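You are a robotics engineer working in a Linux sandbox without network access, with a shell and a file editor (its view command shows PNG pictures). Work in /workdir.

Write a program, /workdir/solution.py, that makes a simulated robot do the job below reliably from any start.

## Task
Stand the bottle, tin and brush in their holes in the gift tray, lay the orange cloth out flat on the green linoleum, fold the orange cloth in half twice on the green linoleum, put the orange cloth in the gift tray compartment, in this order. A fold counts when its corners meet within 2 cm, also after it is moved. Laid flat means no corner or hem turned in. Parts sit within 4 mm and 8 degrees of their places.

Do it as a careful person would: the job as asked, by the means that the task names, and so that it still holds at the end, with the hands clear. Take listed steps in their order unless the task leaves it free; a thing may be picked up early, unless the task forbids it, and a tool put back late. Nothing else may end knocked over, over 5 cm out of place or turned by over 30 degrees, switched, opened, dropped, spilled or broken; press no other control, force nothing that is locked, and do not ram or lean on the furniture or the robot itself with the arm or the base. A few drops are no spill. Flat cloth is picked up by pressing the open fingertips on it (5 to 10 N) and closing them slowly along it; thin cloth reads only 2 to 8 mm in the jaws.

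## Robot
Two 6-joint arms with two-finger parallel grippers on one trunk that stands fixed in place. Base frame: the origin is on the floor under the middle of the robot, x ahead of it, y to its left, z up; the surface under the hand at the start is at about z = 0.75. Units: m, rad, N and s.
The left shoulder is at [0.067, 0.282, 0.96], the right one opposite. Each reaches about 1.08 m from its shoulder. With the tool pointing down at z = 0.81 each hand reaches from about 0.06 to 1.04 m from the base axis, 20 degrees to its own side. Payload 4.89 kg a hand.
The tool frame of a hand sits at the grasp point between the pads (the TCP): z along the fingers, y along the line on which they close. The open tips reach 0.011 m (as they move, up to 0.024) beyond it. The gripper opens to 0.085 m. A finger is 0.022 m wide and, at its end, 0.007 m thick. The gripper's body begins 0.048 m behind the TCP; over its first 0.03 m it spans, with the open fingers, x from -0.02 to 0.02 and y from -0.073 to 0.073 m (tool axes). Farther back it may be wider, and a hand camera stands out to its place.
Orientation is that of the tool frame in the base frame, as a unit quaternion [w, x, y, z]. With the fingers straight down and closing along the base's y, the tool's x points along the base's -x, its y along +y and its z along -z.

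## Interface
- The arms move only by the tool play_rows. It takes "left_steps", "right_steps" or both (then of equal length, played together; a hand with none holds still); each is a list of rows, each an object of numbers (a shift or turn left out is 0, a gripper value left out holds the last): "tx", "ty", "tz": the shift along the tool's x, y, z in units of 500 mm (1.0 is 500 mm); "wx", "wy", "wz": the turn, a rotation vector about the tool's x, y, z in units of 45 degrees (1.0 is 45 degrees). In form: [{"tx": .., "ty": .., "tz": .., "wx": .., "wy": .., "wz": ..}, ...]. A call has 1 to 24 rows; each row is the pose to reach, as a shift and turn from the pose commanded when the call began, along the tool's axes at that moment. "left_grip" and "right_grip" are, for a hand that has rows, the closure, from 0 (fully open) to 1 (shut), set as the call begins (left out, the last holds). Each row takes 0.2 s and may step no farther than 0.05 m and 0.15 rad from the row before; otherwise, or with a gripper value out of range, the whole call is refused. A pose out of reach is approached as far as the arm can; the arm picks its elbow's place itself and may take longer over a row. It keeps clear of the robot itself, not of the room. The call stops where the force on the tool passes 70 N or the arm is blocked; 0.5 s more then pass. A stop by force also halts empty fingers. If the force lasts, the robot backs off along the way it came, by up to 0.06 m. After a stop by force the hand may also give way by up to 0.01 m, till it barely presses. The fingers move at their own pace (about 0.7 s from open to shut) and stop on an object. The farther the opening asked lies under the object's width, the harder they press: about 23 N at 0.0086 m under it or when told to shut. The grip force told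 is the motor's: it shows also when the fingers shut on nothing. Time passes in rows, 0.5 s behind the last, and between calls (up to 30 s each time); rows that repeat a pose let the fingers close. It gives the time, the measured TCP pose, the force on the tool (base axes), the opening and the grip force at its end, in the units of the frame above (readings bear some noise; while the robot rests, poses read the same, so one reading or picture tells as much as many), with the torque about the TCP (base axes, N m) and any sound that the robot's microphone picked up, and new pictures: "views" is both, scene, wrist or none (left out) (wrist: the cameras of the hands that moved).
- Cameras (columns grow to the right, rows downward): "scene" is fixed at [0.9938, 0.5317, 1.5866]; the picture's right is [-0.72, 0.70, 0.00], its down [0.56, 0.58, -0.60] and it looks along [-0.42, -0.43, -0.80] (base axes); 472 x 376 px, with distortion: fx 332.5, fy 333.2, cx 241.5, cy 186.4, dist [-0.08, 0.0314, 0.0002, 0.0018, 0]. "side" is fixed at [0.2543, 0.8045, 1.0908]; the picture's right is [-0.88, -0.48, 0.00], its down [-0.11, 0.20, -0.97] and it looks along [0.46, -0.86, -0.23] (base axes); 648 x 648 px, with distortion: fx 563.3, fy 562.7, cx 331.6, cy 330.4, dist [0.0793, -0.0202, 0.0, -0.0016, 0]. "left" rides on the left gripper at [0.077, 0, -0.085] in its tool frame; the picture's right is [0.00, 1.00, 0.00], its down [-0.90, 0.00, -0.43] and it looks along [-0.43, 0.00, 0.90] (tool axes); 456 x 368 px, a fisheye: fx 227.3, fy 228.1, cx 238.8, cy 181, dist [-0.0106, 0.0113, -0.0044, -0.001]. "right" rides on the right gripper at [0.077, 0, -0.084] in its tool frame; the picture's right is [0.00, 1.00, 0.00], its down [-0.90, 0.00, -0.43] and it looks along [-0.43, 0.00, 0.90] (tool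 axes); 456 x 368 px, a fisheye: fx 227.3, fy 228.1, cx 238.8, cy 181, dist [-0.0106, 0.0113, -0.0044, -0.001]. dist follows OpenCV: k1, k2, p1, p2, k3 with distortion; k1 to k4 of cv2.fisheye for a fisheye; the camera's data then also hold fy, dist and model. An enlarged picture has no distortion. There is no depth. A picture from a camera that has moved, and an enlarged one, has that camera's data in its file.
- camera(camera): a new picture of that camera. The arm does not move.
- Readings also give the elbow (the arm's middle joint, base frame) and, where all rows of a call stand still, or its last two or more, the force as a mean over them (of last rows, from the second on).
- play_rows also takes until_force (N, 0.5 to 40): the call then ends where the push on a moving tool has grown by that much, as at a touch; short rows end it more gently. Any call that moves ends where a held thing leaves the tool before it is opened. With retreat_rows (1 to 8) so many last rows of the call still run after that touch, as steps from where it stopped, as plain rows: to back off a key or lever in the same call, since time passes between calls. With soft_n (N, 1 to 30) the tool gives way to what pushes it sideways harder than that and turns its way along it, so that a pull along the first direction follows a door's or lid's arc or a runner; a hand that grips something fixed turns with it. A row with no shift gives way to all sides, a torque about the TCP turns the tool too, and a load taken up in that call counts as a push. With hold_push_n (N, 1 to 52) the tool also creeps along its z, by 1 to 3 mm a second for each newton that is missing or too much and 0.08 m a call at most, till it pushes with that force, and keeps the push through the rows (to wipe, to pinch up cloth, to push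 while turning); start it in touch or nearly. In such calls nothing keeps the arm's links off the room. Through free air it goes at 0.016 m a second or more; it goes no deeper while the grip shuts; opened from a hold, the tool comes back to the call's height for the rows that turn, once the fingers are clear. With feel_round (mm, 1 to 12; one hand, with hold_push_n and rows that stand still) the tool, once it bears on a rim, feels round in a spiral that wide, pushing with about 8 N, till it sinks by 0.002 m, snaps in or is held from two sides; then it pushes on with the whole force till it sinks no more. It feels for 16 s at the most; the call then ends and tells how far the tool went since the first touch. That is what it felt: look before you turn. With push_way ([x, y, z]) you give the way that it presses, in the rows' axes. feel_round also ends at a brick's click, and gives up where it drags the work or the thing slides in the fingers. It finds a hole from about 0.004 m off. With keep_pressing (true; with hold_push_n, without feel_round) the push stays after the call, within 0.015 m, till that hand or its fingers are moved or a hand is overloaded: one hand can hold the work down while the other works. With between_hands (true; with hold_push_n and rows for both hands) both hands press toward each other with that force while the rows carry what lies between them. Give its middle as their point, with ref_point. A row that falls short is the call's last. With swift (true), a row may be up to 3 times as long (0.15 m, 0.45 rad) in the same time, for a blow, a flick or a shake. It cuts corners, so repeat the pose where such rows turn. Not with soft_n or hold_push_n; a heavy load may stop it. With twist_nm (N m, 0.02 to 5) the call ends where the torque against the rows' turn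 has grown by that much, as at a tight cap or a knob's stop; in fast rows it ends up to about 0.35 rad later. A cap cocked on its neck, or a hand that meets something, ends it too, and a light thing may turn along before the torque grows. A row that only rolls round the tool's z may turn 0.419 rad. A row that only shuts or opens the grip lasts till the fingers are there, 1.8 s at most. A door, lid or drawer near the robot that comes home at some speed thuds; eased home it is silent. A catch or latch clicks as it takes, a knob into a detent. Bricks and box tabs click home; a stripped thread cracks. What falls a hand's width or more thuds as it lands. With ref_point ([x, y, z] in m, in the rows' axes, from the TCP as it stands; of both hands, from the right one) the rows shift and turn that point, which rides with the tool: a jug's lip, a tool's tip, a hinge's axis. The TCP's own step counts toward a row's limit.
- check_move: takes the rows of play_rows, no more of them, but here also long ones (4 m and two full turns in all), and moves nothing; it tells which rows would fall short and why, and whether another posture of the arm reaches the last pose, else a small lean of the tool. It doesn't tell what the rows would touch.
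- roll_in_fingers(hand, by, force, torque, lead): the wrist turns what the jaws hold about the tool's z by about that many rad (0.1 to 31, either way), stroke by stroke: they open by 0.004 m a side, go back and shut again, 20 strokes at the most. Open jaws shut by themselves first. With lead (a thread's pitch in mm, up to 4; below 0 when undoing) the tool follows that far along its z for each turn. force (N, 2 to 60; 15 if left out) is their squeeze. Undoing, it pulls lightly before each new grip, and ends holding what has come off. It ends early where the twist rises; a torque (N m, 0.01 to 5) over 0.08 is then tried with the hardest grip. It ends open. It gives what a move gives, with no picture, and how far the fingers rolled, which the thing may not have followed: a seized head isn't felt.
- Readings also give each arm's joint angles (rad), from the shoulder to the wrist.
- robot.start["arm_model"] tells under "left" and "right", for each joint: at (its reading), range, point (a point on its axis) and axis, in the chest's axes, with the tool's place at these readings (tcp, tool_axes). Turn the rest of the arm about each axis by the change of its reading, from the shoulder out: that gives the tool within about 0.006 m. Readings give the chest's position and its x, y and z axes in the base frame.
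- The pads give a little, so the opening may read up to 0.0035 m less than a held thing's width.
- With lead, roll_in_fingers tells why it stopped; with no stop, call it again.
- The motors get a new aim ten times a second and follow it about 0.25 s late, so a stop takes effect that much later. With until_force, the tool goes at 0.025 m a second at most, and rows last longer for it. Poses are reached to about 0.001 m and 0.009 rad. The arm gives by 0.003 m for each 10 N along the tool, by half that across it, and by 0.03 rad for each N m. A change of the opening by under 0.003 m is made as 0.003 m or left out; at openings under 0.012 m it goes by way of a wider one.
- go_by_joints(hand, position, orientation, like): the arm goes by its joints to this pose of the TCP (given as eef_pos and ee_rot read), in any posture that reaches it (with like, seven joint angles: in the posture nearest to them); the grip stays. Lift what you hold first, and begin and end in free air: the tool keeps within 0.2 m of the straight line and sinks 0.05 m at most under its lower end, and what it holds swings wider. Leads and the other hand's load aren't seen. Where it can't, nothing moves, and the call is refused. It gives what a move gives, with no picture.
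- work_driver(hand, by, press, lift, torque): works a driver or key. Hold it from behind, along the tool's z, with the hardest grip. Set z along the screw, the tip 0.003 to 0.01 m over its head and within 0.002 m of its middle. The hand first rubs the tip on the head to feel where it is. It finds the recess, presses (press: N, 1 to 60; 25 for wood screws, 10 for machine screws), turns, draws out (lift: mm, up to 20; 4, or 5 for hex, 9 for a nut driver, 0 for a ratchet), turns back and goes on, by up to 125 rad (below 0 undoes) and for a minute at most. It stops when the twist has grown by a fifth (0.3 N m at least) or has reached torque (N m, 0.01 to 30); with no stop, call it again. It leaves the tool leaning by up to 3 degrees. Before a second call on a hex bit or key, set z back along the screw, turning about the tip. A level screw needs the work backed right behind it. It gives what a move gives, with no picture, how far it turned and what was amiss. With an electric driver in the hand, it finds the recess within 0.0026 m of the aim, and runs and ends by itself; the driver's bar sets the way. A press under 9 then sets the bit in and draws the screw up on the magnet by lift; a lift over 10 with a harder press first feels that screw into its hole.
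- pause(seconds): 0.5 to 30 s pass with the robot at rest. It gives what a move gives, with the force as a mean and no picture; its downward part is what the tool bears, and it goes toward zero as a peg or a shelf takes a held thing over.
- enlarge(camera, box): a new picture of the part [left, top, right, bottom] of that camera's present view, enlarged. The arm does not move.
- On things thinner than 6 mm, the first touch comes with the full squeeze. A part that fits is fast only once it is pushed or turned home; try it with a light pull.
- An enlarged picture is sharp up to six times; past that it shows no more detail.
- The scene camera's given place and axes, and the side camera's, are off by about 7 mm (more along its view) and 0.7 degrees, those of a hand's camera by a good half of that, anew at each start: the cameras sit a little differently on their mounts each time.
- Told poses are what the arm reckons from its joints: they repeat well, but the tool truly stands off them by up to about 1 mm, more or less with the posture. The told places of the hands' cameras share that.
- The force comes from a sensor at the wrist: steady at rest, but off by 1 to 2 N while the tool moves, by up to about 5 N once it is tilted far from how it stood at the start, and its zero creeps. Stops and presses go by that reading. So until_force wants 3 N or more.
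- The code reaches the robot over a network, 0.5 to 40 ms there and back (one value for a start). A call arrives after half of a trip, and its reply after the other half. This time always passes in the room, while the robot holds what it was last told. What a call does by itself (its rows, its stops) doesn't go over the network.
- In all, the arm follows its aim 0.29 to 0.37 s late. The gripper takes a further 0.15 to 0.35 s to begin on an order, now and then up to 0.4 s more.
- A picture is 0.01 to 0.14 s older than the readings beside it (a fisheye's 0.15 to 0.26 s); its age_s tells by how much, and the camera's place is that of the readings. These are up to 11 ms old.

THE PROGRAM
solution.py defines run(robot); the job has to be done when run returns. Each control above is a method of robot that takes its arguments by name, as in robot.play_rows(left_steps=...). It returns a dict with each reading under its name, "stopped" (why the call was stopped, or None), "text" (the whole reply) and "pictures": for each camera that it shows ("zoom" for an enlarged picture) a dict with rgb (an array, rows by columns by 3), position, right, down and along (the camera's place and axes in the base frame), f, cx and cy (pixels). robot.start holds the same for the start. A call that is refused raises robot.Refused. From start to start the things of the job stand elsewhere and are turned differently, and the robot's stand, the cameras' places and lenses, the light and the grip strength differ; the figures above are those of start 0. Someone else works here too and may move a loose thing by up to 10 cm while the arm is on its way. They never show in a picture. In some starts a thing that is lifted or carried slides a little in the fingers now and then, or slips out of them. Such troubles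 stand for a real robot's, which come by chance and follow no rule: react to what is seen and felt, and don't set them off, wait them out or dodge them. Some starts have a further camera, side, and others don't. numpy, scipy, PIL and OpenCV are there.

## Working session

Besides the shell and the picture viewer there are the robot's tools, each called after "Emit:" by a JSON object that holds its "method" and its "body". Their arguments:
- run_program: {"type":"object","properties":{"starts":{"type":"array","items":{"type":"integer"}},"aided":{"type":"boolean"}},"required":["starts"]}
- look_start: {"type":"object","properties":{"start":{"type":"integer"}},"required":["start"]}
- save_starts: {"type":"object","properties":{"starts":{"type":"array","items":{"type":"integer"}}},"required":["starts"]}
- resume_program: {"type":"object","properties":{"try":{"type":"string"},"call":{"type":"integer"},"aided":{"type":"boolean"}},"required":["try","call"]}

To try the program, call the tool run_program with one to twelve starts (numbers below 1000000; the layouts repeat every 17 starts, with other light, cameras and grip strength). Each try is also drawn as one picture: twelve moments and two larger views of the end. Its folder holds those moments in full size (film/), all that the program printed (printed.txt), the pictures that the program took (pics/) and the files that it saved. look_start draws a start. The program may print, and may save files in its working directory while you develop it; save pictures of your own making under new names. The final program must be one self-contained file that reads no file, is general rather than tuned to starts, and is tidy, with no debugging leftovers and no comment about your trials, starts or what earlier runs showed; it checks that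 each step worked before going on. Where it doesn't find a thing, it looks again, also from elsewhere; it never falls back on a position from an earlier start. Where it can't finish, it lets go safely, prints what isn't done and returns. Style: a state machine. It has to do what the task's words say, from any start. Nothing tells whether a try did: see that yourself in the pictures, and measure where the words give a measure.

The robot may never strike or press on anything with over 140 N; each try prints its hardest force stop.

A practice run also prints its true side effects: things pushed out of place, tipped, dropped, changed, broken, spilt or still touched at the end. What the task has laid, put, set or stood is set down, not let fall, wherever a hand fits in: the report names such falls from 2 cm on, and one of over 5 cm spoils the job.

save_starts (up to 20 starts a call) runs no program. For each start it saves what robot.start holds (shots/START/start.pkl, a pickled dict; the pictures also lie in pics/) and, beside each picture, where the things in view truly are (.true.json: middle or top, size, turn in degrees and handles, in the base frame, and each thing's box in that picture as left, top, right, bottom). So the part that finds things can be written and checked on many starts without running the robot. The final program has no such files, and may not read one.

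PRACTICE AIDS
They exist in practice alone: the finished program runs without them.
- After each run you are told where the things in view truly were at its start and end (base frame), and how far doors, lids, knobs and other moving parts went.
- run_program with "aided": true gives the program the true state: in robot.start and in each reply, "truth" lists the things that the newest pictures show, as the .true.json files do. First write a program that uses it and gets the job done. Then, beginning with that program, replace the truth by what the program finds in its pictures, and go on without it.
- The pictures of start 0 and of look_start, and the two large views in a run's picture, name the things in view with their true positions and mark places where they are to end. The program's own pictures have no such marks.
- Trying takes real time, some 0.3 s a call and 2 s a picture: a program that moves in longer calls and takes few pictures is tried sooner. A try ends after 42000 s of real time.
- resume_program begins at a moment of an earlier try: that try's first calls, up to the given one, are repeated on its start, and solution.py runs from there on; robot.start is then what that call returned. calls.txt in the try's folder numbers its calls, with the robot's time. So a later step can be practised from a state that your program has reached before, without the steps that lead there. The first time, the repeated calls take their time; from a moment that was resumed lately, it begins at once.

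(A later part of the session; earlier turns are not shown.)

```bash
cd /workdir/dev; ls; md5sum ../solution.py; cat fold.py
```

```text
b1.py
base.py
bench.py
c1.py
calib.py
cl.sh
cloth.py
clothvis.py
col.py
core.py
devutil.py
devutil2.py
dry.py
e1.py
e2.py
e3.py
e35.py
e36.py
e37.py
e38.py
e39.py
e4.py
e40.py
e5.py
ed1.py
expbase.py
fake.py
falls.pkl
fe.py
fix007.pkl
fold.py
fold_old.py
foldrows.pkl
folds.pkl
hooks.py
job.py
kin.py
lab.sh
lay.py
lib.py
ls.py
m.png
m1.png
m2.png
mk.sh
mont.py
old
p1.py
parts.py
pick.py
r1.py
r2.py
r3.py
r4.py
r5.py
r6.py
r7.py
r8.py
r8s.py
rbase.py
rp.py
see.py
spread.py
spy.py
sv.py
t1.py
t10.py
t11.py
t12.py
t13.py
t14.py
t15.py
t16.py
t2.py
t3.py
t30.py
t31.py
t32.py
t33.py
t34.py
t35.py
t36.py
t37.py
t38.py
t39.py
t4.py
t40.py
t41.py
t42.py
t43.py
t44.py
t45.py
t46.py
t47.py
t48.py
t49.py
t5.py
t50.py
t51.py
t52.py
t53.py
t54.py
t55.py
t56.py
t57.py
t58.py
t59.py
t6.py
t60.py
t61.py
t62.py
t63.py
t7.py
t8.py
t9.py
things.py
v.py
v26
v32
v34
v35
v36
v38
v47
v57
var.py
xarm.py
xcomb.py
xlook.py
xparts.py
xpat.py
xres.py
xrun.py
xs2.py
xs3.py
xs4.py
xstow.py
xv.py
146371617bbbd276059f3a4008e0967f  ../solution.py


# ---------------------------------------------------------------- folding the cloth and putting it away

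OVERHANG, DIP, SPLAY = 0.026, 0.35, 1.2
GIVE = 0.004  # Drawn out, the cloth loses half of what its creases take up and stretches by this much.
CREEP = 0.003  # A fold draws its upper layer back by this much as it settles.
LANDING_DIPS = (0.65, 0.8, 0.98)
HALF_DIAGONAL = DIAGONAL / 4  # Of the cloth folded twice.


def scooping(hand):
    """How a hand comes in from the side, along the table's edge."""
    return facing(way(-SIDE[hand] * SPLAY), DIP, -SIDE[hand])


def flip(hand, start, end, dip):
    """The way of a hand's finger tips through a fold; it turns over with its corner and lands at this dip."""
    halfway = leaned(tool(SIDE[hand] * np.pi / 2), (0, -SIDE[hand]), 1.1)
    landed = facing(way(np.pi + SIDE[hand] * SPLAY), dip, SIDE[hand])
    turns = Slerp([0, 0.5, 1], Rotation.from_matrix([scooping(hand), halfway, landed]))
    arc = ((0, 0), (0.1, 0.25), (0.25, 0.58), (0.5, 0.82), (0.75, 0.62), (0.9, 0.3), (1, 0))
    radius = norm(end - start) / 2
    return [(at(start + (end - start) * t, TABLE + 0.016 + 0.004 * t + rise * radius), turns(t).as_matrix())
            for t, rise in arc]


def swept(path):
    """The room that the shut gripper takes up along such a way, and as it is drawn out at the end."""
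    tips, rot = path[-1]
    path = path + [(tips - at(unit(rot[:2, 2]), 0) * 0.036, rot)]
    return np.vstack([placed(gripper_balls(0.015), *by_tips(*leg)) for leg in path])


class Folder:
    """Takes the cloth by its faces where it is slid over the table's edge, which leaves no pleats in it."""

    def __init__(self, cloth):
        self.cloth, self.bench, self.arms = cloth, cloth.bench, cloth.arms
        self.open_way = None

    def needed_room(self):
        """The room beside the cloth's place that laying out and folding take up, as balls."""
        points, _ = rim((CLOTH / 2, CLOTH / 2), self.cloth.place, 0.02)
        start = np.array([self.bench.edge - 0.014, self.cloth.place[1] - CLOTH / 2 + 0.022])
        balls = swept(flip("right", start, start + AHEAD * (CLOTH - 0.02), LANDING_DIPS[-1])) + (0, 0, 0, 0.008)
        over_hems = np.c_[points, np.tile((TABLE + 0.12, 0.1), (len(points), 1))]
        return np.vstack([over_hems, balls[balls[:, 2] < TABLE + 0.15]])

    def _to_edge(self, sheet, side):
        """Slides the cloth until the side from this corner to the one before it overhangs the table's edge evenly.

        Gives the view of it there, and its length from each hand's corner to the far end.
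        """
        edge, y, quad = self.bench.edge, self.cloth.place[1], np.roll(sheet.quad, -side, 0)
        lengths = dict.fromkeys(HANDS, CLOTH)
        for _ in range(6):
            for hand, near, far in (("right", 0, 1), ("left", 3, 2)):
                if quad[near, 0] > edge + 0.004:
                    if norm(quad[near] - quad[far]) < lengths[hand] - 0.026:
                        raise Trouble("the cloth has buckled")
                    lengths[hand] = (norm(quad[near] - quad[far]) + CLOTH) / 2 + GIVE
                quad[near] = quad[far] + unit(quad[near] - quad[far]) * lengths[hand]
            if np.abs(edge - quad[[0, 3], 0] - OVERHANG).max() < 0.004 and abs(quad[:, 1].mean() - y) < 0.015:
                return sheet, lengths
            turn = wrap(np.pi / 2 - heading(quad[3] - quad[0]))
            goal = np.array([edge + np.mean(list(lengths.values())) / 2 - OVERHANG + 0.04 * (abs(turn) > 0.3), y])
            if norm(quad[3] - quad[0]) > 0.75 * CLOTH:
                self.cloth.haul(quad.mean(0), goal, turn)
            else:
                lead = 0.07 * (abs(turn) < 0.3 and goal[0] < quad[:, 0].mean())
                self.cloth.glide(quad.mean(0) - lead * way(-turn), goal - lead * AHEAD, turn)
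            area, sheet = sheet.area, self.cloth.view("left", goal, 0.18)
            if abs(sheet.area / area - 1) > 0.15:
                raise Trouble("the cloth has not slid as a whole")
            quad = sheet.quad.copy()
        raise Trouble("the cloth does not come to lie at the table's edge")

    def _under(self, rots, tips, opening, **step):
        """The poses with the tip of each hand's lower finger at its point."""
        for hand, rot in rots.items():
            upward = rot[:, 1] * np.sign(rot[2, 1])
            step[hand] = (tips[hand] - rot[:, 2] * tip_reach(opening) + upward * opening / 2, rot)
        return step

    def _scoop_ends(self, places):
        """Comes in from both sides under the overhanging hem and takes its ends by their faces."""
        rots = {h: scooping(h) for h in HANDS}

        def under(back, out, z, opening, **step):
            x = self.bench.edge - 0.011 * np.sin(SPLAY) - out
            tips = {h: np.array([x, places[h], TABLE + z]) - at(unit(rots[h][:2, 2]), 0) * back for h in HANDS}
            return self._under(rots, tips, opening, **step)

        self.bench.travel(0.058, **under(0.05, 0.003, 0.06, 0.058))
        self.bench.move(under(0.05, 0.003, -0.028, 0.058))
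        self.bench.move(under(0, 0.003, -0.028, 0.058, step=0.02))
        self.cloth.holding = list(HANDS)
        self.arms.go(under(0, 0.004, -0.004, 0.016, step=0.005), opening=0.016)
        self.arms.go(under(0, 0.004, 0, 0), rest=2, opening=0)
        self.cloth.check_hold()

    def _flips(self, starts, ends):
        """The stops of both hands through a fold, landing as flat as there is room."""
        paths = [max((flip(h, starts[h], ends[h], dip) for dip in LANDING_DIPS),
                     key=lambda path: min(0.008, clearance(swept(path), self.bench.things))) for h in HANDS]
        return [dict(zip(HANDS, legs)) for legs in zip(*paths)]

    def _drift(self, hand, corner):
        """How far the corner that a hand is making for has been dragged."""
        out = np.array([1, SIDE[hand]])
        try:
            sheet = self.cloth.read(self.bench.eyes.wide(hand), corner - 0.02 * out, 0.06)
        except NotSeen:
            return np.zeros(2)
        return np.clip(sheet.corner_near(corner, out) - corner, -0.035, 0.02)

    def fold(self, sheet, side):
        """Lays the corners of one side, from this corner to the one before it, on those of the opposite side."""
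        arms, edge = self.arms, self.bench.edge
        sheet, lengths = self._to_edge(sheet, side)
        far = dict(left=sheet.quad[2], right=sheet.quad[1])
        brink = sheet.line[np.abs(sheet.line[:, 0] - edge - 0.014) < 0.008, 1]
        hems = {h: brink[np.abs(brink - far[h][1]) < 0.03] for h in HANDS}
        if min(map(len, hems.values())) < 5:
            raise Trouble("the cloth does not hang squarely over the table's edge")
        hems = {h: np.median(ys) for h, ys in hems.items()}
        self._scoop_ends({h: hems[h] - SIDE[h] * 0.022 for h in HANDS})
        starts, ends = {h: arms.tips(h)[:2] - (0, SIDE[h] * 0.001) for h in HANDS}, {}
        for hand, start in starts.items():
            axis = unit(far[hand] - (edge + 0.014, hems[hand]))
            ends[hand] = start + axis * (2 * (far[hand] - start) @ axis - lengths[hand] + CREEP)
        self.cloth.carry(*self._flips(starts, ends)[:5], step=0.025)
        ends = {h: ends[h] + self._drift(h, far[h]) for h in HANDS}
        stretch = max(0, norm(ends["left"] - ends["right"]) - norm(starts["left"] - starts["right"]))
        ends = {h: ends[h] - (0, SIDE[h] * stretch / 2) for h in HANDS}
        self.cloth.carry(*self._flips(starts, ends)[5:], step=0.025)
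        self.cloth.release({h: -0.036 * unit(arms.rot(h)[:2, 2]) for h in HANDS})
        self.cloth.seen_at = (far["left"] + far["right"]) / 2 - AHEAD * CLOTH / 4
        self.open_way = np.pi / 4

    def corner_to_edge(self, sheet):
        """Slides the folded cloth until its four loose corners point over the table's edge; gives its pose there."""
        y = max(0.05, self.bench.lino[1] + 0.05)
        for _ in range(4):
            middle = sheet.quad.mean(0)
            aim = self.open_way + np.mean([wrap(heading(xy - middle) - self.open_way, np.pi / 2) for xy in sheet.quad])
            turn, self.open_way = wrap(np.pi - aim), np.pi
            if abs(turn) < 0.12:
                goal = np.array([self.bench.edge + HALF_DIAGONAL - 0.046, y])
                self.cloth.glide(middle, goal, turn, 0.05)
                return Pose(goal, np.pi / 4)
            goal = np.array([self.bench.edge + HALF_DIAGONAL + 0.012, y])
            self.cloth.glide(middle, goal, turn * 1.03, 0.05)
            sheet = self.cloth.view("left", goal, 0.14)
            if not sheet.is_folded(CLOTH / 2, CLOTH / 2):
                raise Trouble("the folded cloth has not slid as a whole")
        raise Trouble("the folded cloth does not turn")

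    def scoop_corner(self, y):
        """Takes the overhanging corner by its faces with the right hand. The lower finger draws outward as it lifts
        the corner, whose drooping tip would otherwise catch on the pad and curl."""
        rots = dict(right=facing(AHEAD, DIP, 1))
        under = lambda out, z, opening, **step: self._under(
            rots, dict(right=np.array([self.bench.edge - out, y, TABLE + z])), opening, **step)
        self.bench.travel(FULL_OPENING, **under(0.044, 0.07, 0.066), **self.cloth.idle("right"))
        self.bench.move(under(0.05, -0.044, 0.066), under(0.005, -0.044, 0.066, step=0.02))
        self.cloth.holding = ["right"]
        self.arms.grip(["right"], 0.066)
        self.bench.move(under(0.016, -0.028, 0.066), under(0.021, -0.012, 0.066), step=0.008)
        for opening, z in ((0.04, -0.003), (0.02, 0.001), (0, 0.004)):
            self.arms.go(under(0.021, z, opening), rest=2, opening=opening)
        self.cloth.check_hold()

    def way_in(self, things, depth=0.024):
        """The roomiest way of laying the cloth, held at this depth by a corner, along a diagonal of the compartment:
        the room, the way from that corner inward, the hand's orientation and the path of its finger tips."""
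        tray, length, ways = things["tray"], 2 * HALF_DIAGONAL - depth, []
        around = {name: pose for name, pose in things.items() if name not in ("tray", "stack")}
        slope = ((length + 0.02, length + 0.04), (length - 0.02, length - 0.005), (length * 0.4, length * 0.5),
                 (0, 0.016))
        for inward in way(tray.yaw + np.pi / 4 + np.arange(4) * np.pi / 2).T:
            end = tray.world(COMPARTMENT[0]) + inward * (0.008 - HALF_DIAGONAL + depth)
            path = [at(end + inward * ahead, TRAY_FLOOR + z) for ahead, z in slope]
            for dip in (0.88, 1.05, 1.2) * bool(-1.5 < heading(inward) < 2):
                rot = facing(inward, dip, 1)
                room = min(self.bench.room("right", *by_tips(point, rot), 0.015, around)
                           for point in (*path, path[-1] + at(-depth * inward, 0.016)))
                ways.append((min(room, 0.012) + 0.002 * inward[0] - 0.01 * dip, len(ways), room, inward, rot, path))
        return max(ways)[2:]

    def lay_in(self):
        """Hangs the folded cloth from its corner and lays it down in the compartment."""
        arms = self.arms
        _, inward, rot, path = self.way_in(self.bench.things)
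        start, level = arms.tips("right"), facing(AHEAD, 0.88, 1)
        legs = ((start + UP * 0.02, arms.rot("right")), (start + (0.05, 0, 0.11), level),
                (at(start + (0.12, 0, 0), path[0][2]), level), (path[0], rot))
        self.cloth.carry(*[dict(right=leg) for leg in legs], step=0.03, rest=3)
        self.cloth.carry(*[dict(right=(point, rot)) for point in path[1:]], step=0.025)
        self.cloth.release(dict(right=-0.029 * inward), 0.016)
        self.cloth.seen_at = self.bench.things["tray"].world(COMPARTMENT[0])
```

```bash
cd /workdir/dev; cat job.py; cat xs3.py; cat mk.sh; cat xres.py; cat xarm.py
```

```text
# ---------------------------------------------------------------- the job

class State(Enum):
    """The steps of the job: what each has to bring about, and how often it may be entered."""
    SURVEY = ("finding the things", 3)
    SET_UPRIGHT = ("standing a fallen part up", 12)
    STAND_PARTS = ("standing the parts in their holes", 30)
    MAKE_ROOM = ("clearing the linoleum", 8)
    LAY_FLAT = ("laying the cloth out flat", 70)
    FOLD_ONCE = ("the first fold", 10)
    FOLD_TWICE = ("the second fold", 6)
    STOW = ("putting the cloth in the compartment", 5)
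    TIDY_UP = ("putting the tray back and checking it", 8)
    DONE = ("done", 0)


class Job:
    """Each state's method does a step, checks it and gives the next state; after trouble the hands let go and the
    state is entered again."""

    def __init__(self, robot):
        self.robot, self.bench = robot, Bench(robot)
        self.tray, self.cloth = Tray(self.bench), Cloth(self.bench)
        self.spreader, self.folder = Spreader(self.cloth), Folder(self.cloth)
        self.sheet, self.stowed = None, False

    def run(self):
        state, visits = State.SURVEY, Counter()
        while state is not State.DONE and visits[state] < state.value[1]:
            visits[state] += 1
            try:
                state = getattr(self, state.name.lower())()
            except Exception as trouble:
                print(f"Trouble with {state.value[0]}: {trouble}.")
                self.let_go()
        self.withdraw()
        if state is not State.DONE:
            steps = list(State)
            print("Not done: " + ", ".join(step.value[0] for step in steps[steps.index(state):-1]) + ".")

    def let_go(self):
        self.sheet = None
        for action in (self.tray.let_go, self.cloth.let_go, self.raise_hands):
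            try:
                action()
            except Exception as trouble:
                print(f"Trouble with letting go: {trouble}.")

    def raise_hands(self):
        arms = self.bench.arms
        for hand in HANDS:
            if arms.pos(hand)[2] < TABLE + 0.12 and not self.tray.grasp:
                arms.grip([hand], min(arms.opening(hand) + 0.016, FULL_OPENING))
                if arms.pos(hand)[2] < TABLE + 0.03 and arms.rot(hand)[2, 2] > -0.5:
                    arms.go({hand: (arms.pos(hand) - at(unit(arms.rot(hand)[:2, 2]), 0) * 0.05, None)})
                self.bench.lift_off([hand], TABLE + 0.14 - arms.pos(hand)[2])
            if arms.spare_reach(hand, arms.pos(hand), arms.rot(hand)) < 0.01:
                arms.go({hand: (arms.pos(hand) + at(arms.homeward(hand, arms.pos(hand)) * 0.05, 0.01), None)})

    def withdraw(self):
        try:
            if self.bench.lino is not None:
                self.bench.travel(**{h: self.bench.parked(h) for h in HANDS})
        except (Trouble, self.robot.Refused) as trouble:
            print(f"Trouble with withdrawing: {trouble}.")

    def view_cloth(self):
        """The newest view of the cloth, if untouched since; else a new one, with all of it on the table."""
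        sheet, self.sheet = self.sheet or self.cloth.look(), None
        if sheet.line[:, 0].min() < self.bench.edge + 0.002:
            self.cloth.shove(sheet, AHEAD * 0.06)
            sheet = self.cloth.look()
        return sheet

    def survey(self):
        self.bench.find_lino()
        self.bench.survey()
        self.bench.find_edge()
        return State.STAND_PARTS

    def set_upright(self):
        name = self.tray.next_part()
        if self.tray.measure_free(name).fall:
            self.tray.turn_over(name)
        return State.STAND_PARTS

    def stand_parts(self):
        tray, name = self.tray, self.tray.next_part()
        if name is None:
            return State.TIDY_UP if self.stowed else State.MAKE_ROOM
        tray.find(name)
        short = lambda pose: tray.lack_of_reach(pose, [middle for middle, _ in HOLES.values()])
        if short(self.bench.things["tray"]) > 0.008 and tray.free_shift(short).any():
            tray.slide(tray.free_shift(short))
            tray.find(name)
        pose = tray.measure_free(name)
        if pose.fall:
            return State.SET_UPRIGHT
        if pose.base > TRAY_FLOOR:
            tray.take_out(name)
            return State.STAND_PARTS
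        tray.take(name)
        tray.set_in()
        if not tray.stands(name):
            raise Trouble(f"the {name} does not stand in its hole")
        return State.STAND_PARTS

    def make_room(self):
        tray, needed = self.tray, self.folder.needed_room()

        def fault(pose):
            return max(0, -clearance(needed, tray.solids(pose))) + 0.3 * tray.lack_of_reach(pose, [COMPARTMENT[0]])

        tray.find()
        for _ in range(2):
            shift = tray.free_shift(fault)
            if fault(self.bench.things["tray"]) > 0.005 and norm(shift) > 0.015:
                tray.slide(shift)
        return State.LAY_FLAT

    def lay_flat(self):
        sheet = self.view_cloth()
        if self.spreader.lies_flat(sheet):
            self.sheet = sheet
            self.spreader.tried.clear()
            return State.FOLD_ONCE
        self.spreader.improve(sheet)
        return State.LAY_FLAT

    def fold_once(self):
        sheet = self.view_cloth()
        if not sheet.is_flat(0.014):
            return State.LAY_FLAT
        if self.spreader.quarters_due:
            # On the far side, the corners that the fingers have bent up will point into the folds.
            self.spreader.turn(sheet, self.spreader.quarters_due)
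            return State.FOLD_ONCE
        self.folder.fold(sheet, 0)
        self.sheet = self.cloth.look()
        return State.FOLD_TWICE

    def fold_twice(self):
        sheet = self.view_cloth()
        if not sheet.is_folded(CLOTH, CLOTH / 2):
            self.sheet = sheet
            return State.LAY_FLAT
        self.folder.fold(sheet, 3 if sheet.sides[0] < sheet.sides[1] else 0)
        self.sheet = self.cloth.look()
        return State.STOW

    def stow(self):
        sheet, things = self.view_cloth(), self.bench.things
        if not sheet.is_folded(CLOTH / 2, CLOTH / 2):
            return State.MAKE_ROOM
        if self.cloth.on_tray(sheet):
            return State.TIDY_UP
        things["stack"] = self.folder.corner_to_edge(sheet)
        try:
            self.bring_back(lambda pose: max(0, 0.006 - self.folder.way_in(dict(things, **self.tray.solids(pose)))[0]))
        finally:
            stack = things.pop("stack")
        self.folder.scoop_corner(stack.xy[1])
        self.folder.lay_in()
        return State.TIDY_UP

    def bring_back(self, fault):
        """Slides the tray back to where it stood, or as near to that as its pose there has no fault."""
        tray = self.tray
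        tray.find()
        for _ in range(2):
            home = self.bench.things["tray"].xy - tray.shifted
            shift = tray.free_shift(lambda pose: 0.3 * norm(pose.xy - home) + fault(pose))
            if norm(shift) > 0.025:
                tray.slide(shift)

    def tidy_up(self):
        things, middle, size = self.bench.things, *COMPARTMENT
        self.bring_back(lambda pose: 0)
        try:
            sheet = self.cloth.view("right", things["tray"].world(middle), 0.15, TRAY_FLOOR + 0.008)
        except NotSeen:
            return State.STOW
        self.stowed = sheet.is_folded(CLOTH / 2, CLOTH / 2, 0.015) and self.cloth.on_tray(sheet)
        if not self.stowed:
            return State.STOW
        if outside(things["tray"].local(sheet.line), size, middle).max() > -0.002:
            self.cloth.glide(sheet.middle, things["tray"].world(middle), opening=0.05, level=TRAY_FLOOR)
            return State.TIDY_UP
        return State.DONE if all(self.tray.stands(name) for name in PARTS) else State.STAND_PARTS


def run(robot):
    Job(robot).run()
from PIL import Image
_N={'tray':'oak gift tray','bottle':'oil bottle','tin':'beeswax tin','brush':'wax brush'}
class Lab:
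    def __init__(s,robot):
        resumed(robot); s.J=J=Job(robot); s.A=J.bench.arms; s.B=B=J.bench; s.TR={}; s.robot=robot; s.n=0
        for cam in('scene','right','left'):
            for t in s.A.call('camera',camera=cam)['truth']: s.TR[t['name']]=t
        t=s.TR['green linoleum']; B.lino=np.array(t.get('top',t.get('centre'))[:2]); B.edge=B.lino[0]-0.209
        for k,n in _N.items():
            t=s.TR[n]; B.things[k]=Pose(t['centre'],np.radians(t['yaw']),TABLE if k=='tray' else t['foot_top_z'][0])
        B.things['chair']=Pose(B.lino+(-0.07,-0.66),-np.pi/2)
    def see(s,tag,cams=('right',)):
        for cam in cams:
            r=s.A.call('camera',camera=cam)
            for t in r['truth']: s.TR[t['name']]=t
        c=np.array(s.TR['orange cloth']['own_corners']); d=np.linalg.norm(c[:,None]-c,axis=2); h=np.linalg.norm((c[:,None]-c)[...,:2],axis=2)
        rel=(c-s.A.tips('right'))@s.A.rot('right')
        print(tag,'z',_mm(c[:,2]-.75),'all',_mm((d.max(),h.max())),'w%.1f'%(s.A.opening('right')*1e3),*([_mm(x) for x in rel] if np.abs(rel).max()<.09 else [])); return c
    def shot(s,name,xy,z=.77,half=30,cam='scene'):
        p=s.robot.camera(camera=cam)['pictures'][cam]; uv=project(p,at(xy,z)); s.n+=1; H,W=p['rgb'].shape[:2]; uv=np.clip(uv,half,(W-half-1,H-half-1))
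        Image.fromarray(s.robot.enlarge(camera=cam,box=[int(v) for v in(*(uv-half),*(uv+half))])['pictures']['zoom']['rgb']).save('s%d_%s.png'%(s.n,name))
def run(robot):
    L=Lab(robot); F,A,C=L.J.folder,L.A,L.J.cloth
    c=L.see('start',('scene','left','right')); print([_mm(x) for x in c],_mm([L.B.edge]))
    oc=A.call; k=[0]
    def call(name,**a):
        r=oc(name,**a)
        if name=='play_rows':
            k[0]+=1
            if k[0]>2:
                c=L.see('c%d'%k[0]); print('    ',[_mm(x) for x in c])
                if k[0]>6: L.shot('c%d'%k[0],c.mean(0)[:2],c.mean(0)[2]-.01,45)
        return r
    A.call=call
    F.scoop_corner(max(0.05,L.B.lino[1]+.05)); w=F.way_in(L.B.things); print('dip',np.arcsin(-w[2][2,2]).round(2),w[1].round(2)); F.lay_in()
#!/bin/bash
cd /workdir/dev; cat core.py calib.py things.py bench.py parts.py clothvis.py cloth.py lay.py fold.py job.py "$@" > ../solution.py; python3 -m py_compile ../solution.py; python3 -m pyflakes ../solution.py 2>/dev/null | head
def resumed(robot):
    if 'arm_model' not in robot.start: robot.start['arm_model']=_ARM
    robot.start.setdefault('chest position',[0,0,0.96])
    robot.start['pictures']={h:robot.camera(camera=h)['pictures'][h] for h in HANDS}
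_mm=lambda v:'('+','.join('%d'%round(x*1000) for x in v)+')'
_ARM= {'left': {'at': [-0.05114, 0.03787, 0.0, 1.64009, 1.67761, 1.57027, -0.05271], 'range': [[-2.96706, 2.96706], [-1.65806, 1.95477], [0.0, 0.0], [0.03491, 2.86234], [-1.15192, 4.76475], [-2.96706, 2.96706], [-3.05433, 3.05433]], 'point': [[0.06, 0.42, 0.0], [0.0671, 0.2822, 0.0], [0.0671, 0.2822, 0.0], [0.0765, 0.4138, 0.4247], [0.4657, 0.4338, 0.3827], [0.4722, 0.3069, 0.3827], [0.572, 0.312, 0.2827]], 'axis': [[0.0, 0.0, -1.0], [-0.0512, 0.9987, 0.0], [0.0, 0.0, 0.0], [-0.0512, 0.9987, 0.0], [0.0512, -0.9987, 0.0], [0.9987, 0.0512, -0.0005], [0.0004, 0.0005, 1.0]], 'slides': [False, False, False, False, False, False, False], 'tcp': [0.572, 0.3119, 0.1406], 'tool_axes': [[-1.0, 0.0015, 0.0004], [0.0015, 1.0, -0.0005], [-0.0004, -0.0005, -1.0]]}, 'right': {'at': [-0.00297, 0.24365, 0.0, 1.44251, 1.68686, 1.57027, -0.00349], 'range': [[-2.96706, 2.96706], [-1.65806, 1.95477], [0.0, 0.0], [0.03491, 2.86234], [-1.15192, 4.76475], [-2.96706, 2.96706], [-3.05433, 3.05433]], 'point': [[0.06, -0.42, 0.0], [0.0604, -0.282, 0.0], [0.0604, -0.282, 0.0], [0.1626, -0.4133, 0.4124], [0.5519, -0.4144, 0.3673], [0.5523, -0.2874, 0.3673], [0.6524, -0.2877, 0.2674]], 'axis': [[0.0, 0.0, 1.0], [0.0029, 1.0, 0.0], [0.0, 0.0, 0.0], [0.0029, 1.0, 0.0], [-0.0029, -1.0, 0.0], [-1.0, 0.0029, -0.0007], [0.0007, 0.0005, -1.0]], 'slides': [False, False, False, False, False, False, False], 'tcp': [0.6525, -0.2876, 0.1254], 'tool_axes': [[-1.0, -0.0005, -0.0007], [-0.0005, 1.0, 0.0005], [0.0007, 0.0005, -1.0]]}}
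```

```bash
cd /workdir/dev; cat cloth.py; cat xs4.py
```

```text
# ---------------------------------------------------------------- handling the cloth

CLOTH_PLACE = (-0.033, 0.038)


class NoRoom(Trouble):
    def __init__(self, xy):
        super().__init__("there is no room to pinch the cloth")
        self.xy = xy


class Cloth:
    """Finds the cloth, slides it, takes hold of it and lets it go."""

    def __init__(self, bench):
        self.bench, self.arms, self.eyes = bench, bench.arms, bench.eyes
        self.seen_at = None
        self.holding = []

    @property
    def place(self):
        return self.bench.on_lino(*CLOTH_PLACE)

    def idle(self, *busy):
        return {h: self.bench.parked(h) for h in HANDS if h not in busy and h not in self.holding}

    def read(self, pic, xy, half, z=TABLE + 0.002):
        return Sheet(pic, xy, half, z, self.bench.lino, self.bench.things["tray"])

    def view(self, hand, xy, half, z=TABLE + 0.002):
        """Looks down on a patch with one hand, with the other out of the way."""
        pos, home = at(xy, TABLE + 1.55 * half), self.arms.homeward(hand, xy)
        while self.arms.spare_reach(hand, pos, tool()) < 0.012:
            pos[:2] += 0.01 * home
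        while self.bench.room(hand, pos, tool(), FULL_OPENING, self.bench.things) < 0.015 and pos[2] < 1.15:
            pos[2] += 0.02
        self.bench.travel(FULL_OPENING, **{hand: (pos, tool())}, **self.idle(hand))
        sheet = self.read(self.eyes.close(hand, xy, half, z), xy, half, z)
        self.seen_at = sheet.middle
        return sheet

    def look(self):
        """Finds the cloth, wherever it lies, and gives a view of the whole of it."""
        places = [self.bench.on_lino(x, y) for x, y in ((0, 0.28), (0, 0), (0.05, -0.25), (0.15, 0.2))]
        for xy in [self.seen_at] * (self.seen_at is not None) + places:
            for half in (0.19, 0.19, 0.24):
                try:
                    sheet = self.view("left" if xy[1] > self.bench.lino[1] - 0.12 else "right", xy, half)
                except NotSeen:
                    break
                if not sheet.hidden.any() or half > 0.2:
                    return sheet
                xy = sheet.middle
        raise Trouble("the cloth is not to be seen")

    def press(self, hands, force):
        """Lets hands that hover just over the cloth sink until they bear on it."""
        free = {h: self.arms.force(h)[2] for h in hands}
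        for _ in range(4):
            self.arms.grip(hands, None, 3, hold_push_n=force)
            if all(self.arms.force(h)[2] - free[h] > 0.55 * force for h in hands):
                break

    def glide(self, start, end, turn=0.0, opening=0.06, level=TABLE, via=None):
        """Presses on the cloth at start and slides it as a whole, turning it; a wide turn is made at the end."""
        arms, z = self.arms, level + tip_reach(opening)
        hand = max(HANDS, key=lambda h: min(arms.spare_reach(h, at(xy, z + 0.05), tool()) for xy in (start, end)))
        self.bench.travel(opening, **{hand: (at(start, z + 0.075), tool(-turn / 2))}, **self.idle(hand))
        self.bench.move({hand: (at(start, z + 0.025), None)}, {hand: (at(start, z + 0.007), None), "step": 0.009})
        self.press([hand], 6)
        legs = [(end, -turn / 2)] * bool(abs(turn) > 2) + [(via, turn / 2)] * (via is not None) + [(end, turn / 2)]
        stops = [{hand: (at(xy, arms.pos(hand)[2]), tool(yaw))} for xy, yaw in legs]
        arms.go(*stops, step=0.014, rest=1, hold_push_n=6)
        self.seen_at = self.seen_at + arms.pos(hand)[:2] - start
        self.bench.lift_off([hand], 0.07)

    def haul(self, start, end, turn):
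        """Slides and turns the open cloth with both hands near the hem that leads; pushed by one, it would buckle."""
        def stop(middle, z, yaw, lead, **step):
            spots = {h: middle + lead * way(yaw) + SIDE[h] * 0.1 * across(way(yaw)) for h in HANDS}
            return dict({h: by_tips(at(xy, z), tool(yaw)) for h, xy in spots.items()}, **step)

        def spare(first, lead):
            legs = ((start, first), (via, first), (end, first + turn))
            return min(0.02, *(self.arms.spare_reach(h, *pose) for xy, yaw in legs
                               for h, pose in stop(xy, TABLE + 0.07, yaw, lead).items()))

        if abs(turn) > 0.8:
            via, choices = end, [(-turn / 2 - bias, 0) for bias in (0, 0.2, 0.4, 0.6)]
        else:
            via, choices = start, [(-turn, np.clip(20 * (end - start)[0], -0.078, most)) for most in (0.078, 0.04, 0)]
        first, lead = max(choices, key=lambda choice: spare(*choice))
        if spare(first, lead) < 0.002:
            return self.glide(start, end, turn)
        self.bench.travel(0.025, **stop(start, TABLE + 0.07, first, lead))
        self.bench.move(stop(start, TABLE + 0.025, first, lead), stop(start, TABLE + 0.006, first, lead, step=0.009))
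        self.press(HANDS, 5)
        z, shares = np.mean([self.arms.tips(h)[2] for h in HANDS]), np.linspace(0, 1, int(abs(turn) / 0.12) + 2)
        stops = [stop(via + (end - via) * t, z, first + turn * t, lead) for t in shares]
        self.arms.go(*stops, step=0.014, rest=1, hold_push_n=5)
        self.seen_at = end
        self.bench.lift_off(HANDS, 0.06)

    def shove(self, sheet, shift):
        """Slides the cloth by this much, pressing as near to its middle as there is room; off the tray it is lifted."""
        depth = ndimage.distance_transform_edt(sheet.mask)[::10, ::10]

        def room(xy):
            balls = placed(gripper_balls(0.03), *by_tips(at(xy, TABLE), tool()))
            return min(clearance(balls, self.bench.things), xy[0] - self.bench.edge - 0.02, 0.01)

        inner = sheet.plan.xy[::10, ::10][depth > min(15, 0.7 * depth.max())]
        start = max(inner, key=lambda xy: room(xy) - 0.03 * norm(xy - sheet.middle))
        if room(start) < 0 and self.on_tray(sheet):
            return self._fetch(sheet.middle)
        self.glide(start, start + shift, opening=0.03)

    def on_tray(self, sheet):
        return outside(self.bench.things["tray"].local(sheet.middle), TRAY_HALF) < 0

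    def _fetch(self, near):
        """Pinches the cloth up out of the compartment, well away from its walls, and lays it on the linoleum."""
        arms, tray = self.arms, self.bench.things["tray"]
        xy = tray.world(COMPARTMENT[0] + np.clip(tray.local(near) - COMPARTMENT[0], -0.04, 0.04))
        self.bench.travel(0.07, right=(at(xy, TRAY_TOP + 0.07), tool()), **self.idle("right"))
        arms.go(dict(right=(at(xy, TRAY_FLOOR + 0.02), None)), step=0.01, until_force=6)
        for opening in (0.07, 0.05, 0.035, 0.02, 0):
            arms.grip(["right"], opening, 2, hold_push_n=7)
        self.holding = ["right"]
        self.bench.lift_off(["right"], 0.27)
        self.check_hold()
        self.let_go()

    def _stance(self, hand, xy, inward, opening, liked):
        """The pose with both finger tips on the table round xy, closing along inward."""
        options = []
        for yaw in wrap(heading(inward) + np.array([-0.5, 0.5]) * np.pi):
            for pitch in (0, 0.1, -0.1, 0.2, -0.2, 0.35, -0.35):
                rot = tool(yaw, pitch)
                pos = at(xy, TABLE + 0.001 + 0.011 * abs(pitch)) - rot[:, 2] * tip_reach(opening)
                room = min(self.bench.room(hand, pos, rot, opening, self.bench.things),
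                           2 * self.arms.spare_reach(hand, pos + UP * 0.04, rot), 0.008)
                worth = room - 0.01 * abs(pitch) - 0.0002 * abs(yaw - liked) - (abs(yaw) > 2.3)
                options.append((worth, len(options), pos, rot))
        if max(options)[0] < -0.002:
            raise NoRoom(xy)
        return max(options)[2:]

    def nip(self, holds, depth, margin, liked=0.0):
        """At each hand's hold one finger presses the cloth down at this depth, while the other, from a margin
        outside, sweeps the edge up against it."""
        arms, hands, opening = self.arms, list(holds), depth + margin
        poses = {h: self._stance(h, hold.xy + hold.inward * (depth - opening / 2), hold.inward, opening, liked)
                 for h, hold in holds.items()}
        raised = lambda by, **step: dict({h: (pos + UP * by, rot) for h, (pos, rot) in poses.items()}, **step)
        self.bench.travel(opening, **raised(0.07), **self.idle(*hands))
        self.bench.move(raised(0.02), raised(0.004, step=0.008))
        arms.grip(hands, None, 2, hold_push_n=7)
        for rest in np.linspace(opening, 0, int(opening / 0.02) + 2)[1:]:
            stop = {h: (arms.pos(h) + at(holds[h].inward, 0) * (opening - rest) / 2, None) for h in hands}
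            arms.go(stop, rest=1, opening=rest, hold_push_n=7)
            opening = rest
        self.holding = self.holding + hands
        self.bench.lift_off(hands, 0.008)

    def empty_hands(self):
        return [h for h in self.holding if self.arms.opening(h) < 0.0006]

    def check_hold(self):
        if self.empty_hands():
            raise Trouble("the cloth is not in the fingers")

    def carry(self, *stops, step=0.035, **options):
        """Takes the finger tips through the stops."""
        self.bench.move(*[{h: by_tips(*leg) for h, leg in stop.items()} for stop in stops], step=step, **options)
        self.check_hold()

    def release(self, ways_out, rise=0.004):
        """Opens the fingers a little and draws them out sideways, so that what they held falls that way."""
        hands = list(ways_out)
        self.arms.grip(hands, 0.015)
        self.holding = []
        self.arms.go({h: (self.arms.pos(h) + at(out, rise), None) for h, out in ways_out.items()}, step=0.013)
        self.bench.lift_off(hands, 0.08)

    def let_go(self):
        """Lays down on the linoleum whatever of the cloth a hand still holds."""
        arms, held = self.arms, [h for h in self.holding if h not in self.empty_hands()]
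        for hand in self.empty_hands():
            arms.go({hand: (at(arms.pos(hand), max(arms.pos(hand)[2], TABLE + 0.14)), None)}, opening=0.03)
        self.holding = held
        if not held:
            return
        tips = np.mean([arms.tips(h) for h in held], 0)
        if tips[2] > TABLE + 0.04 or tips[0] < self.bench.lino[0] - LINO:
            self.bench.travel(**self.idle())
            trail = -AHEAD if len(held) > 1 else unit((-0.3, SIDE[held[0]]))
            length = min(tips[2] - TABLE, 0.3)
            path = [at(self.place - trail * 0.2 * length, max(tips[2], TABLE + 0.07)),
                    at(self.place + trail * 0.45 * length, TABLE + 0.025)]
            rots = {h: leaned(tool(np.clip(yaw_of(arms.rot(h)), -1.5, 1.5)), (0, -SIDE[h]), 0.4) for h in held}
            spots = {h: at(arms.tips(h) - tips, 0) for h in held}
            arms.go({h: (arms.pos(h) + UP * (path[0][2] - tips[2]), None) for h in held},
                    *[{h: by_tips(point + spots[h], rots[h]) for h in held} for point in path], step=0.035)
            self.seen_at = self.place
        self.holding = []
        arms.grip(held, 0.04)
        self.bench.lift_off(held, 0.1)
from PIL import Image
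_N={'tray':'oak gift tray','bottle':'oil bottle','tin':'beeswax tin','brush':'wax brush'}
class Lab:
    def __init__(s,robot):
        resumed(robot); s.J=J=Job(robot); s.A=J.bench.arms; s.B=B=J.bench; s.TR={}; s.robot=robot; s.n=0
        for cam in('scene','right','left'):
            for t in s.A.call('camera',camera=cam)['truth']: s.TR[t['name']]=t
        t=s.TR['green linoleum']; B.lino=np.array(t.get('top',t.get('centre'))[:2]); B.edge=B.lino[0]-0.209
        for k,n in _N.items():
            t=s.TR[n]; B.things[k]=Pose(t['centre'],np.radians(t['yaw']),TABLE if k=='tray' else t['foot_top_z'][0])
        B.things['chair']=Pose(B.lino+(-0.07,-0.66),-np.pi/2)
    def see(s,tag,cams=('right',)):
        for cam in cams:
            r=s.A.call('camera',camera=cam)
            for t in r['truth']: s.TR[t['name']]=t
        c=np.array(s.TR['orange cloth']['own_corners']); d=np.linalg.norm(c[:,None]-c,axis=2); h=np.linalg.norm((c[:,None]-c)[...,:2],axis=2)
        rel=(c-s.A.tips('right'))@s.A.rot('right')
        print(tag,'z',_mm(c[:,2]-.75),'all',_mm((d.max(),h.max())),'w%.1f'%(s.A.opening('right')*1e3),*([_mm(x) for x in rel] if np.abs(rel).max()<.09 else [])); return c
    def shot(s,name,xy,z=.77,half=30,cam='scene'):
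        p=s.robot.camera(camera=cam)['pictures'][cam]; uv=project(p,at(xy,z)); s.n+=1; H,W=p['rgb'].shape[:2]; uv=np.clip(uv,half,(W-half-1,H-half-1))
        Image.fromarray(s.robot.enlarge(camera=cam,box=[int(v) for v in(*(uv-half),*(uv+half))])['pictures']['zoom']['rgb']).save('s%d_%s.png'%(s.n,name))
def run(robot):
    L=Lab(robot); F,A,C,B=L.J.folder,L.A,L.J.cloth,L.B
    def see(tag):
        c=L.see(tag,('right',)); print('    ',[_mm(x-(B.edge,0,.75)) for x in c]); return c
    c=L.see('start',('scene','left','right')); y=0.05
    rots = dict(right=facing(AHEAD, DIP, 1))
    under = lambda out, z, opening, **step: F._under(rots, dict(right=np.array([B.edge - out, y, TABLE + z])), opening, **step)
    low,outs=-0.045,(0.004,0.017,0.022)
    o=0.022-low
    B.travel(FULL_OPENING, **under(0.044, 0.07, o), **C.idle("right"))
    B.move(under(0.05, low, o), under(outs[0], low, o, step=0.02))
    A.grip(["right"], o); C.holding=['right']
    B.move(under(outs[1], low*.62, o), under(outs[2], -0.012, o), step=0.008)
    for opening, z in ((0.04, -0.003), (0.02, 0.001), (0, 0.004)):
        A.go(under(outs[2], z, opening), rest=2, opening=opening)
    see('shut')
    depth=0.023; tray=B.things['tray']; length=2*HALF_DIAGONAL-depth; around={n:p for n,p in B.things.items() if n!='tray'}
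    slope = ((length + 0.035, length + 0.04), (length - 0.005, length - 0.005), (length * 0.4+.015, length * 0.5),(0.016, 0.013),(0,0.011))
    _, inward, rot, _p = F.way_in(B.things)
    for w in way(tray.yaw + np.pi / 4 + np.arange(4) * np.pi / 2).T:
        e=tray.world(COMPARTMENT[0]) + w * (0.008 - HALF_DIAGONAL + depth)
        for dip in(.7,.88,1.05,1.2):
            r=facing(w,dip,1); q=by_tips(at(e,TRAY_FLOOR+.016),r); print(w.round(2),dip,'reach %.3f'%A.spare_reach('right',*q),{n:round(clearance(A.body('right',*q,.015),{n:p}),3) for n,p in B.things.items()})
    end = tray.world(COMPARTMENT[0]) + inward * (0.002 - HALF_DIAGONAL + depth)
    path = [at(end + inward * ahead, TRAY_FLOOR + z) for ahead, z in slope]
    start, level = A.tips("right"), facing(AHEAD, 0.88, 1)
    legs = ((start + UP * 0.02, A.rot("right")), (start + (0.05, 0, 0.11), level),(at(start + (0.12, 0, 0), path[0][2]), level), (path[0], rot))
    C.carry(*[dict(right=leg) for leg in legs], step=0.03, rest=3)
    C.carry(*[dict(right=(point, rot)) for point in path[1:-1]], step=0.025); see('laid')
    C.carry(dict(right=(path[-1], rot)), step=0.008); c=see('pulled'); L.shot('pulled',c.mean(0)[:2]+inward*.06,.76,28)
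    C.release(dict(right=-0.026 * inward), 0.016); c=see('end'); L.shot('end',c.mean(0)[:2]+inward*.06,.76,28)
```

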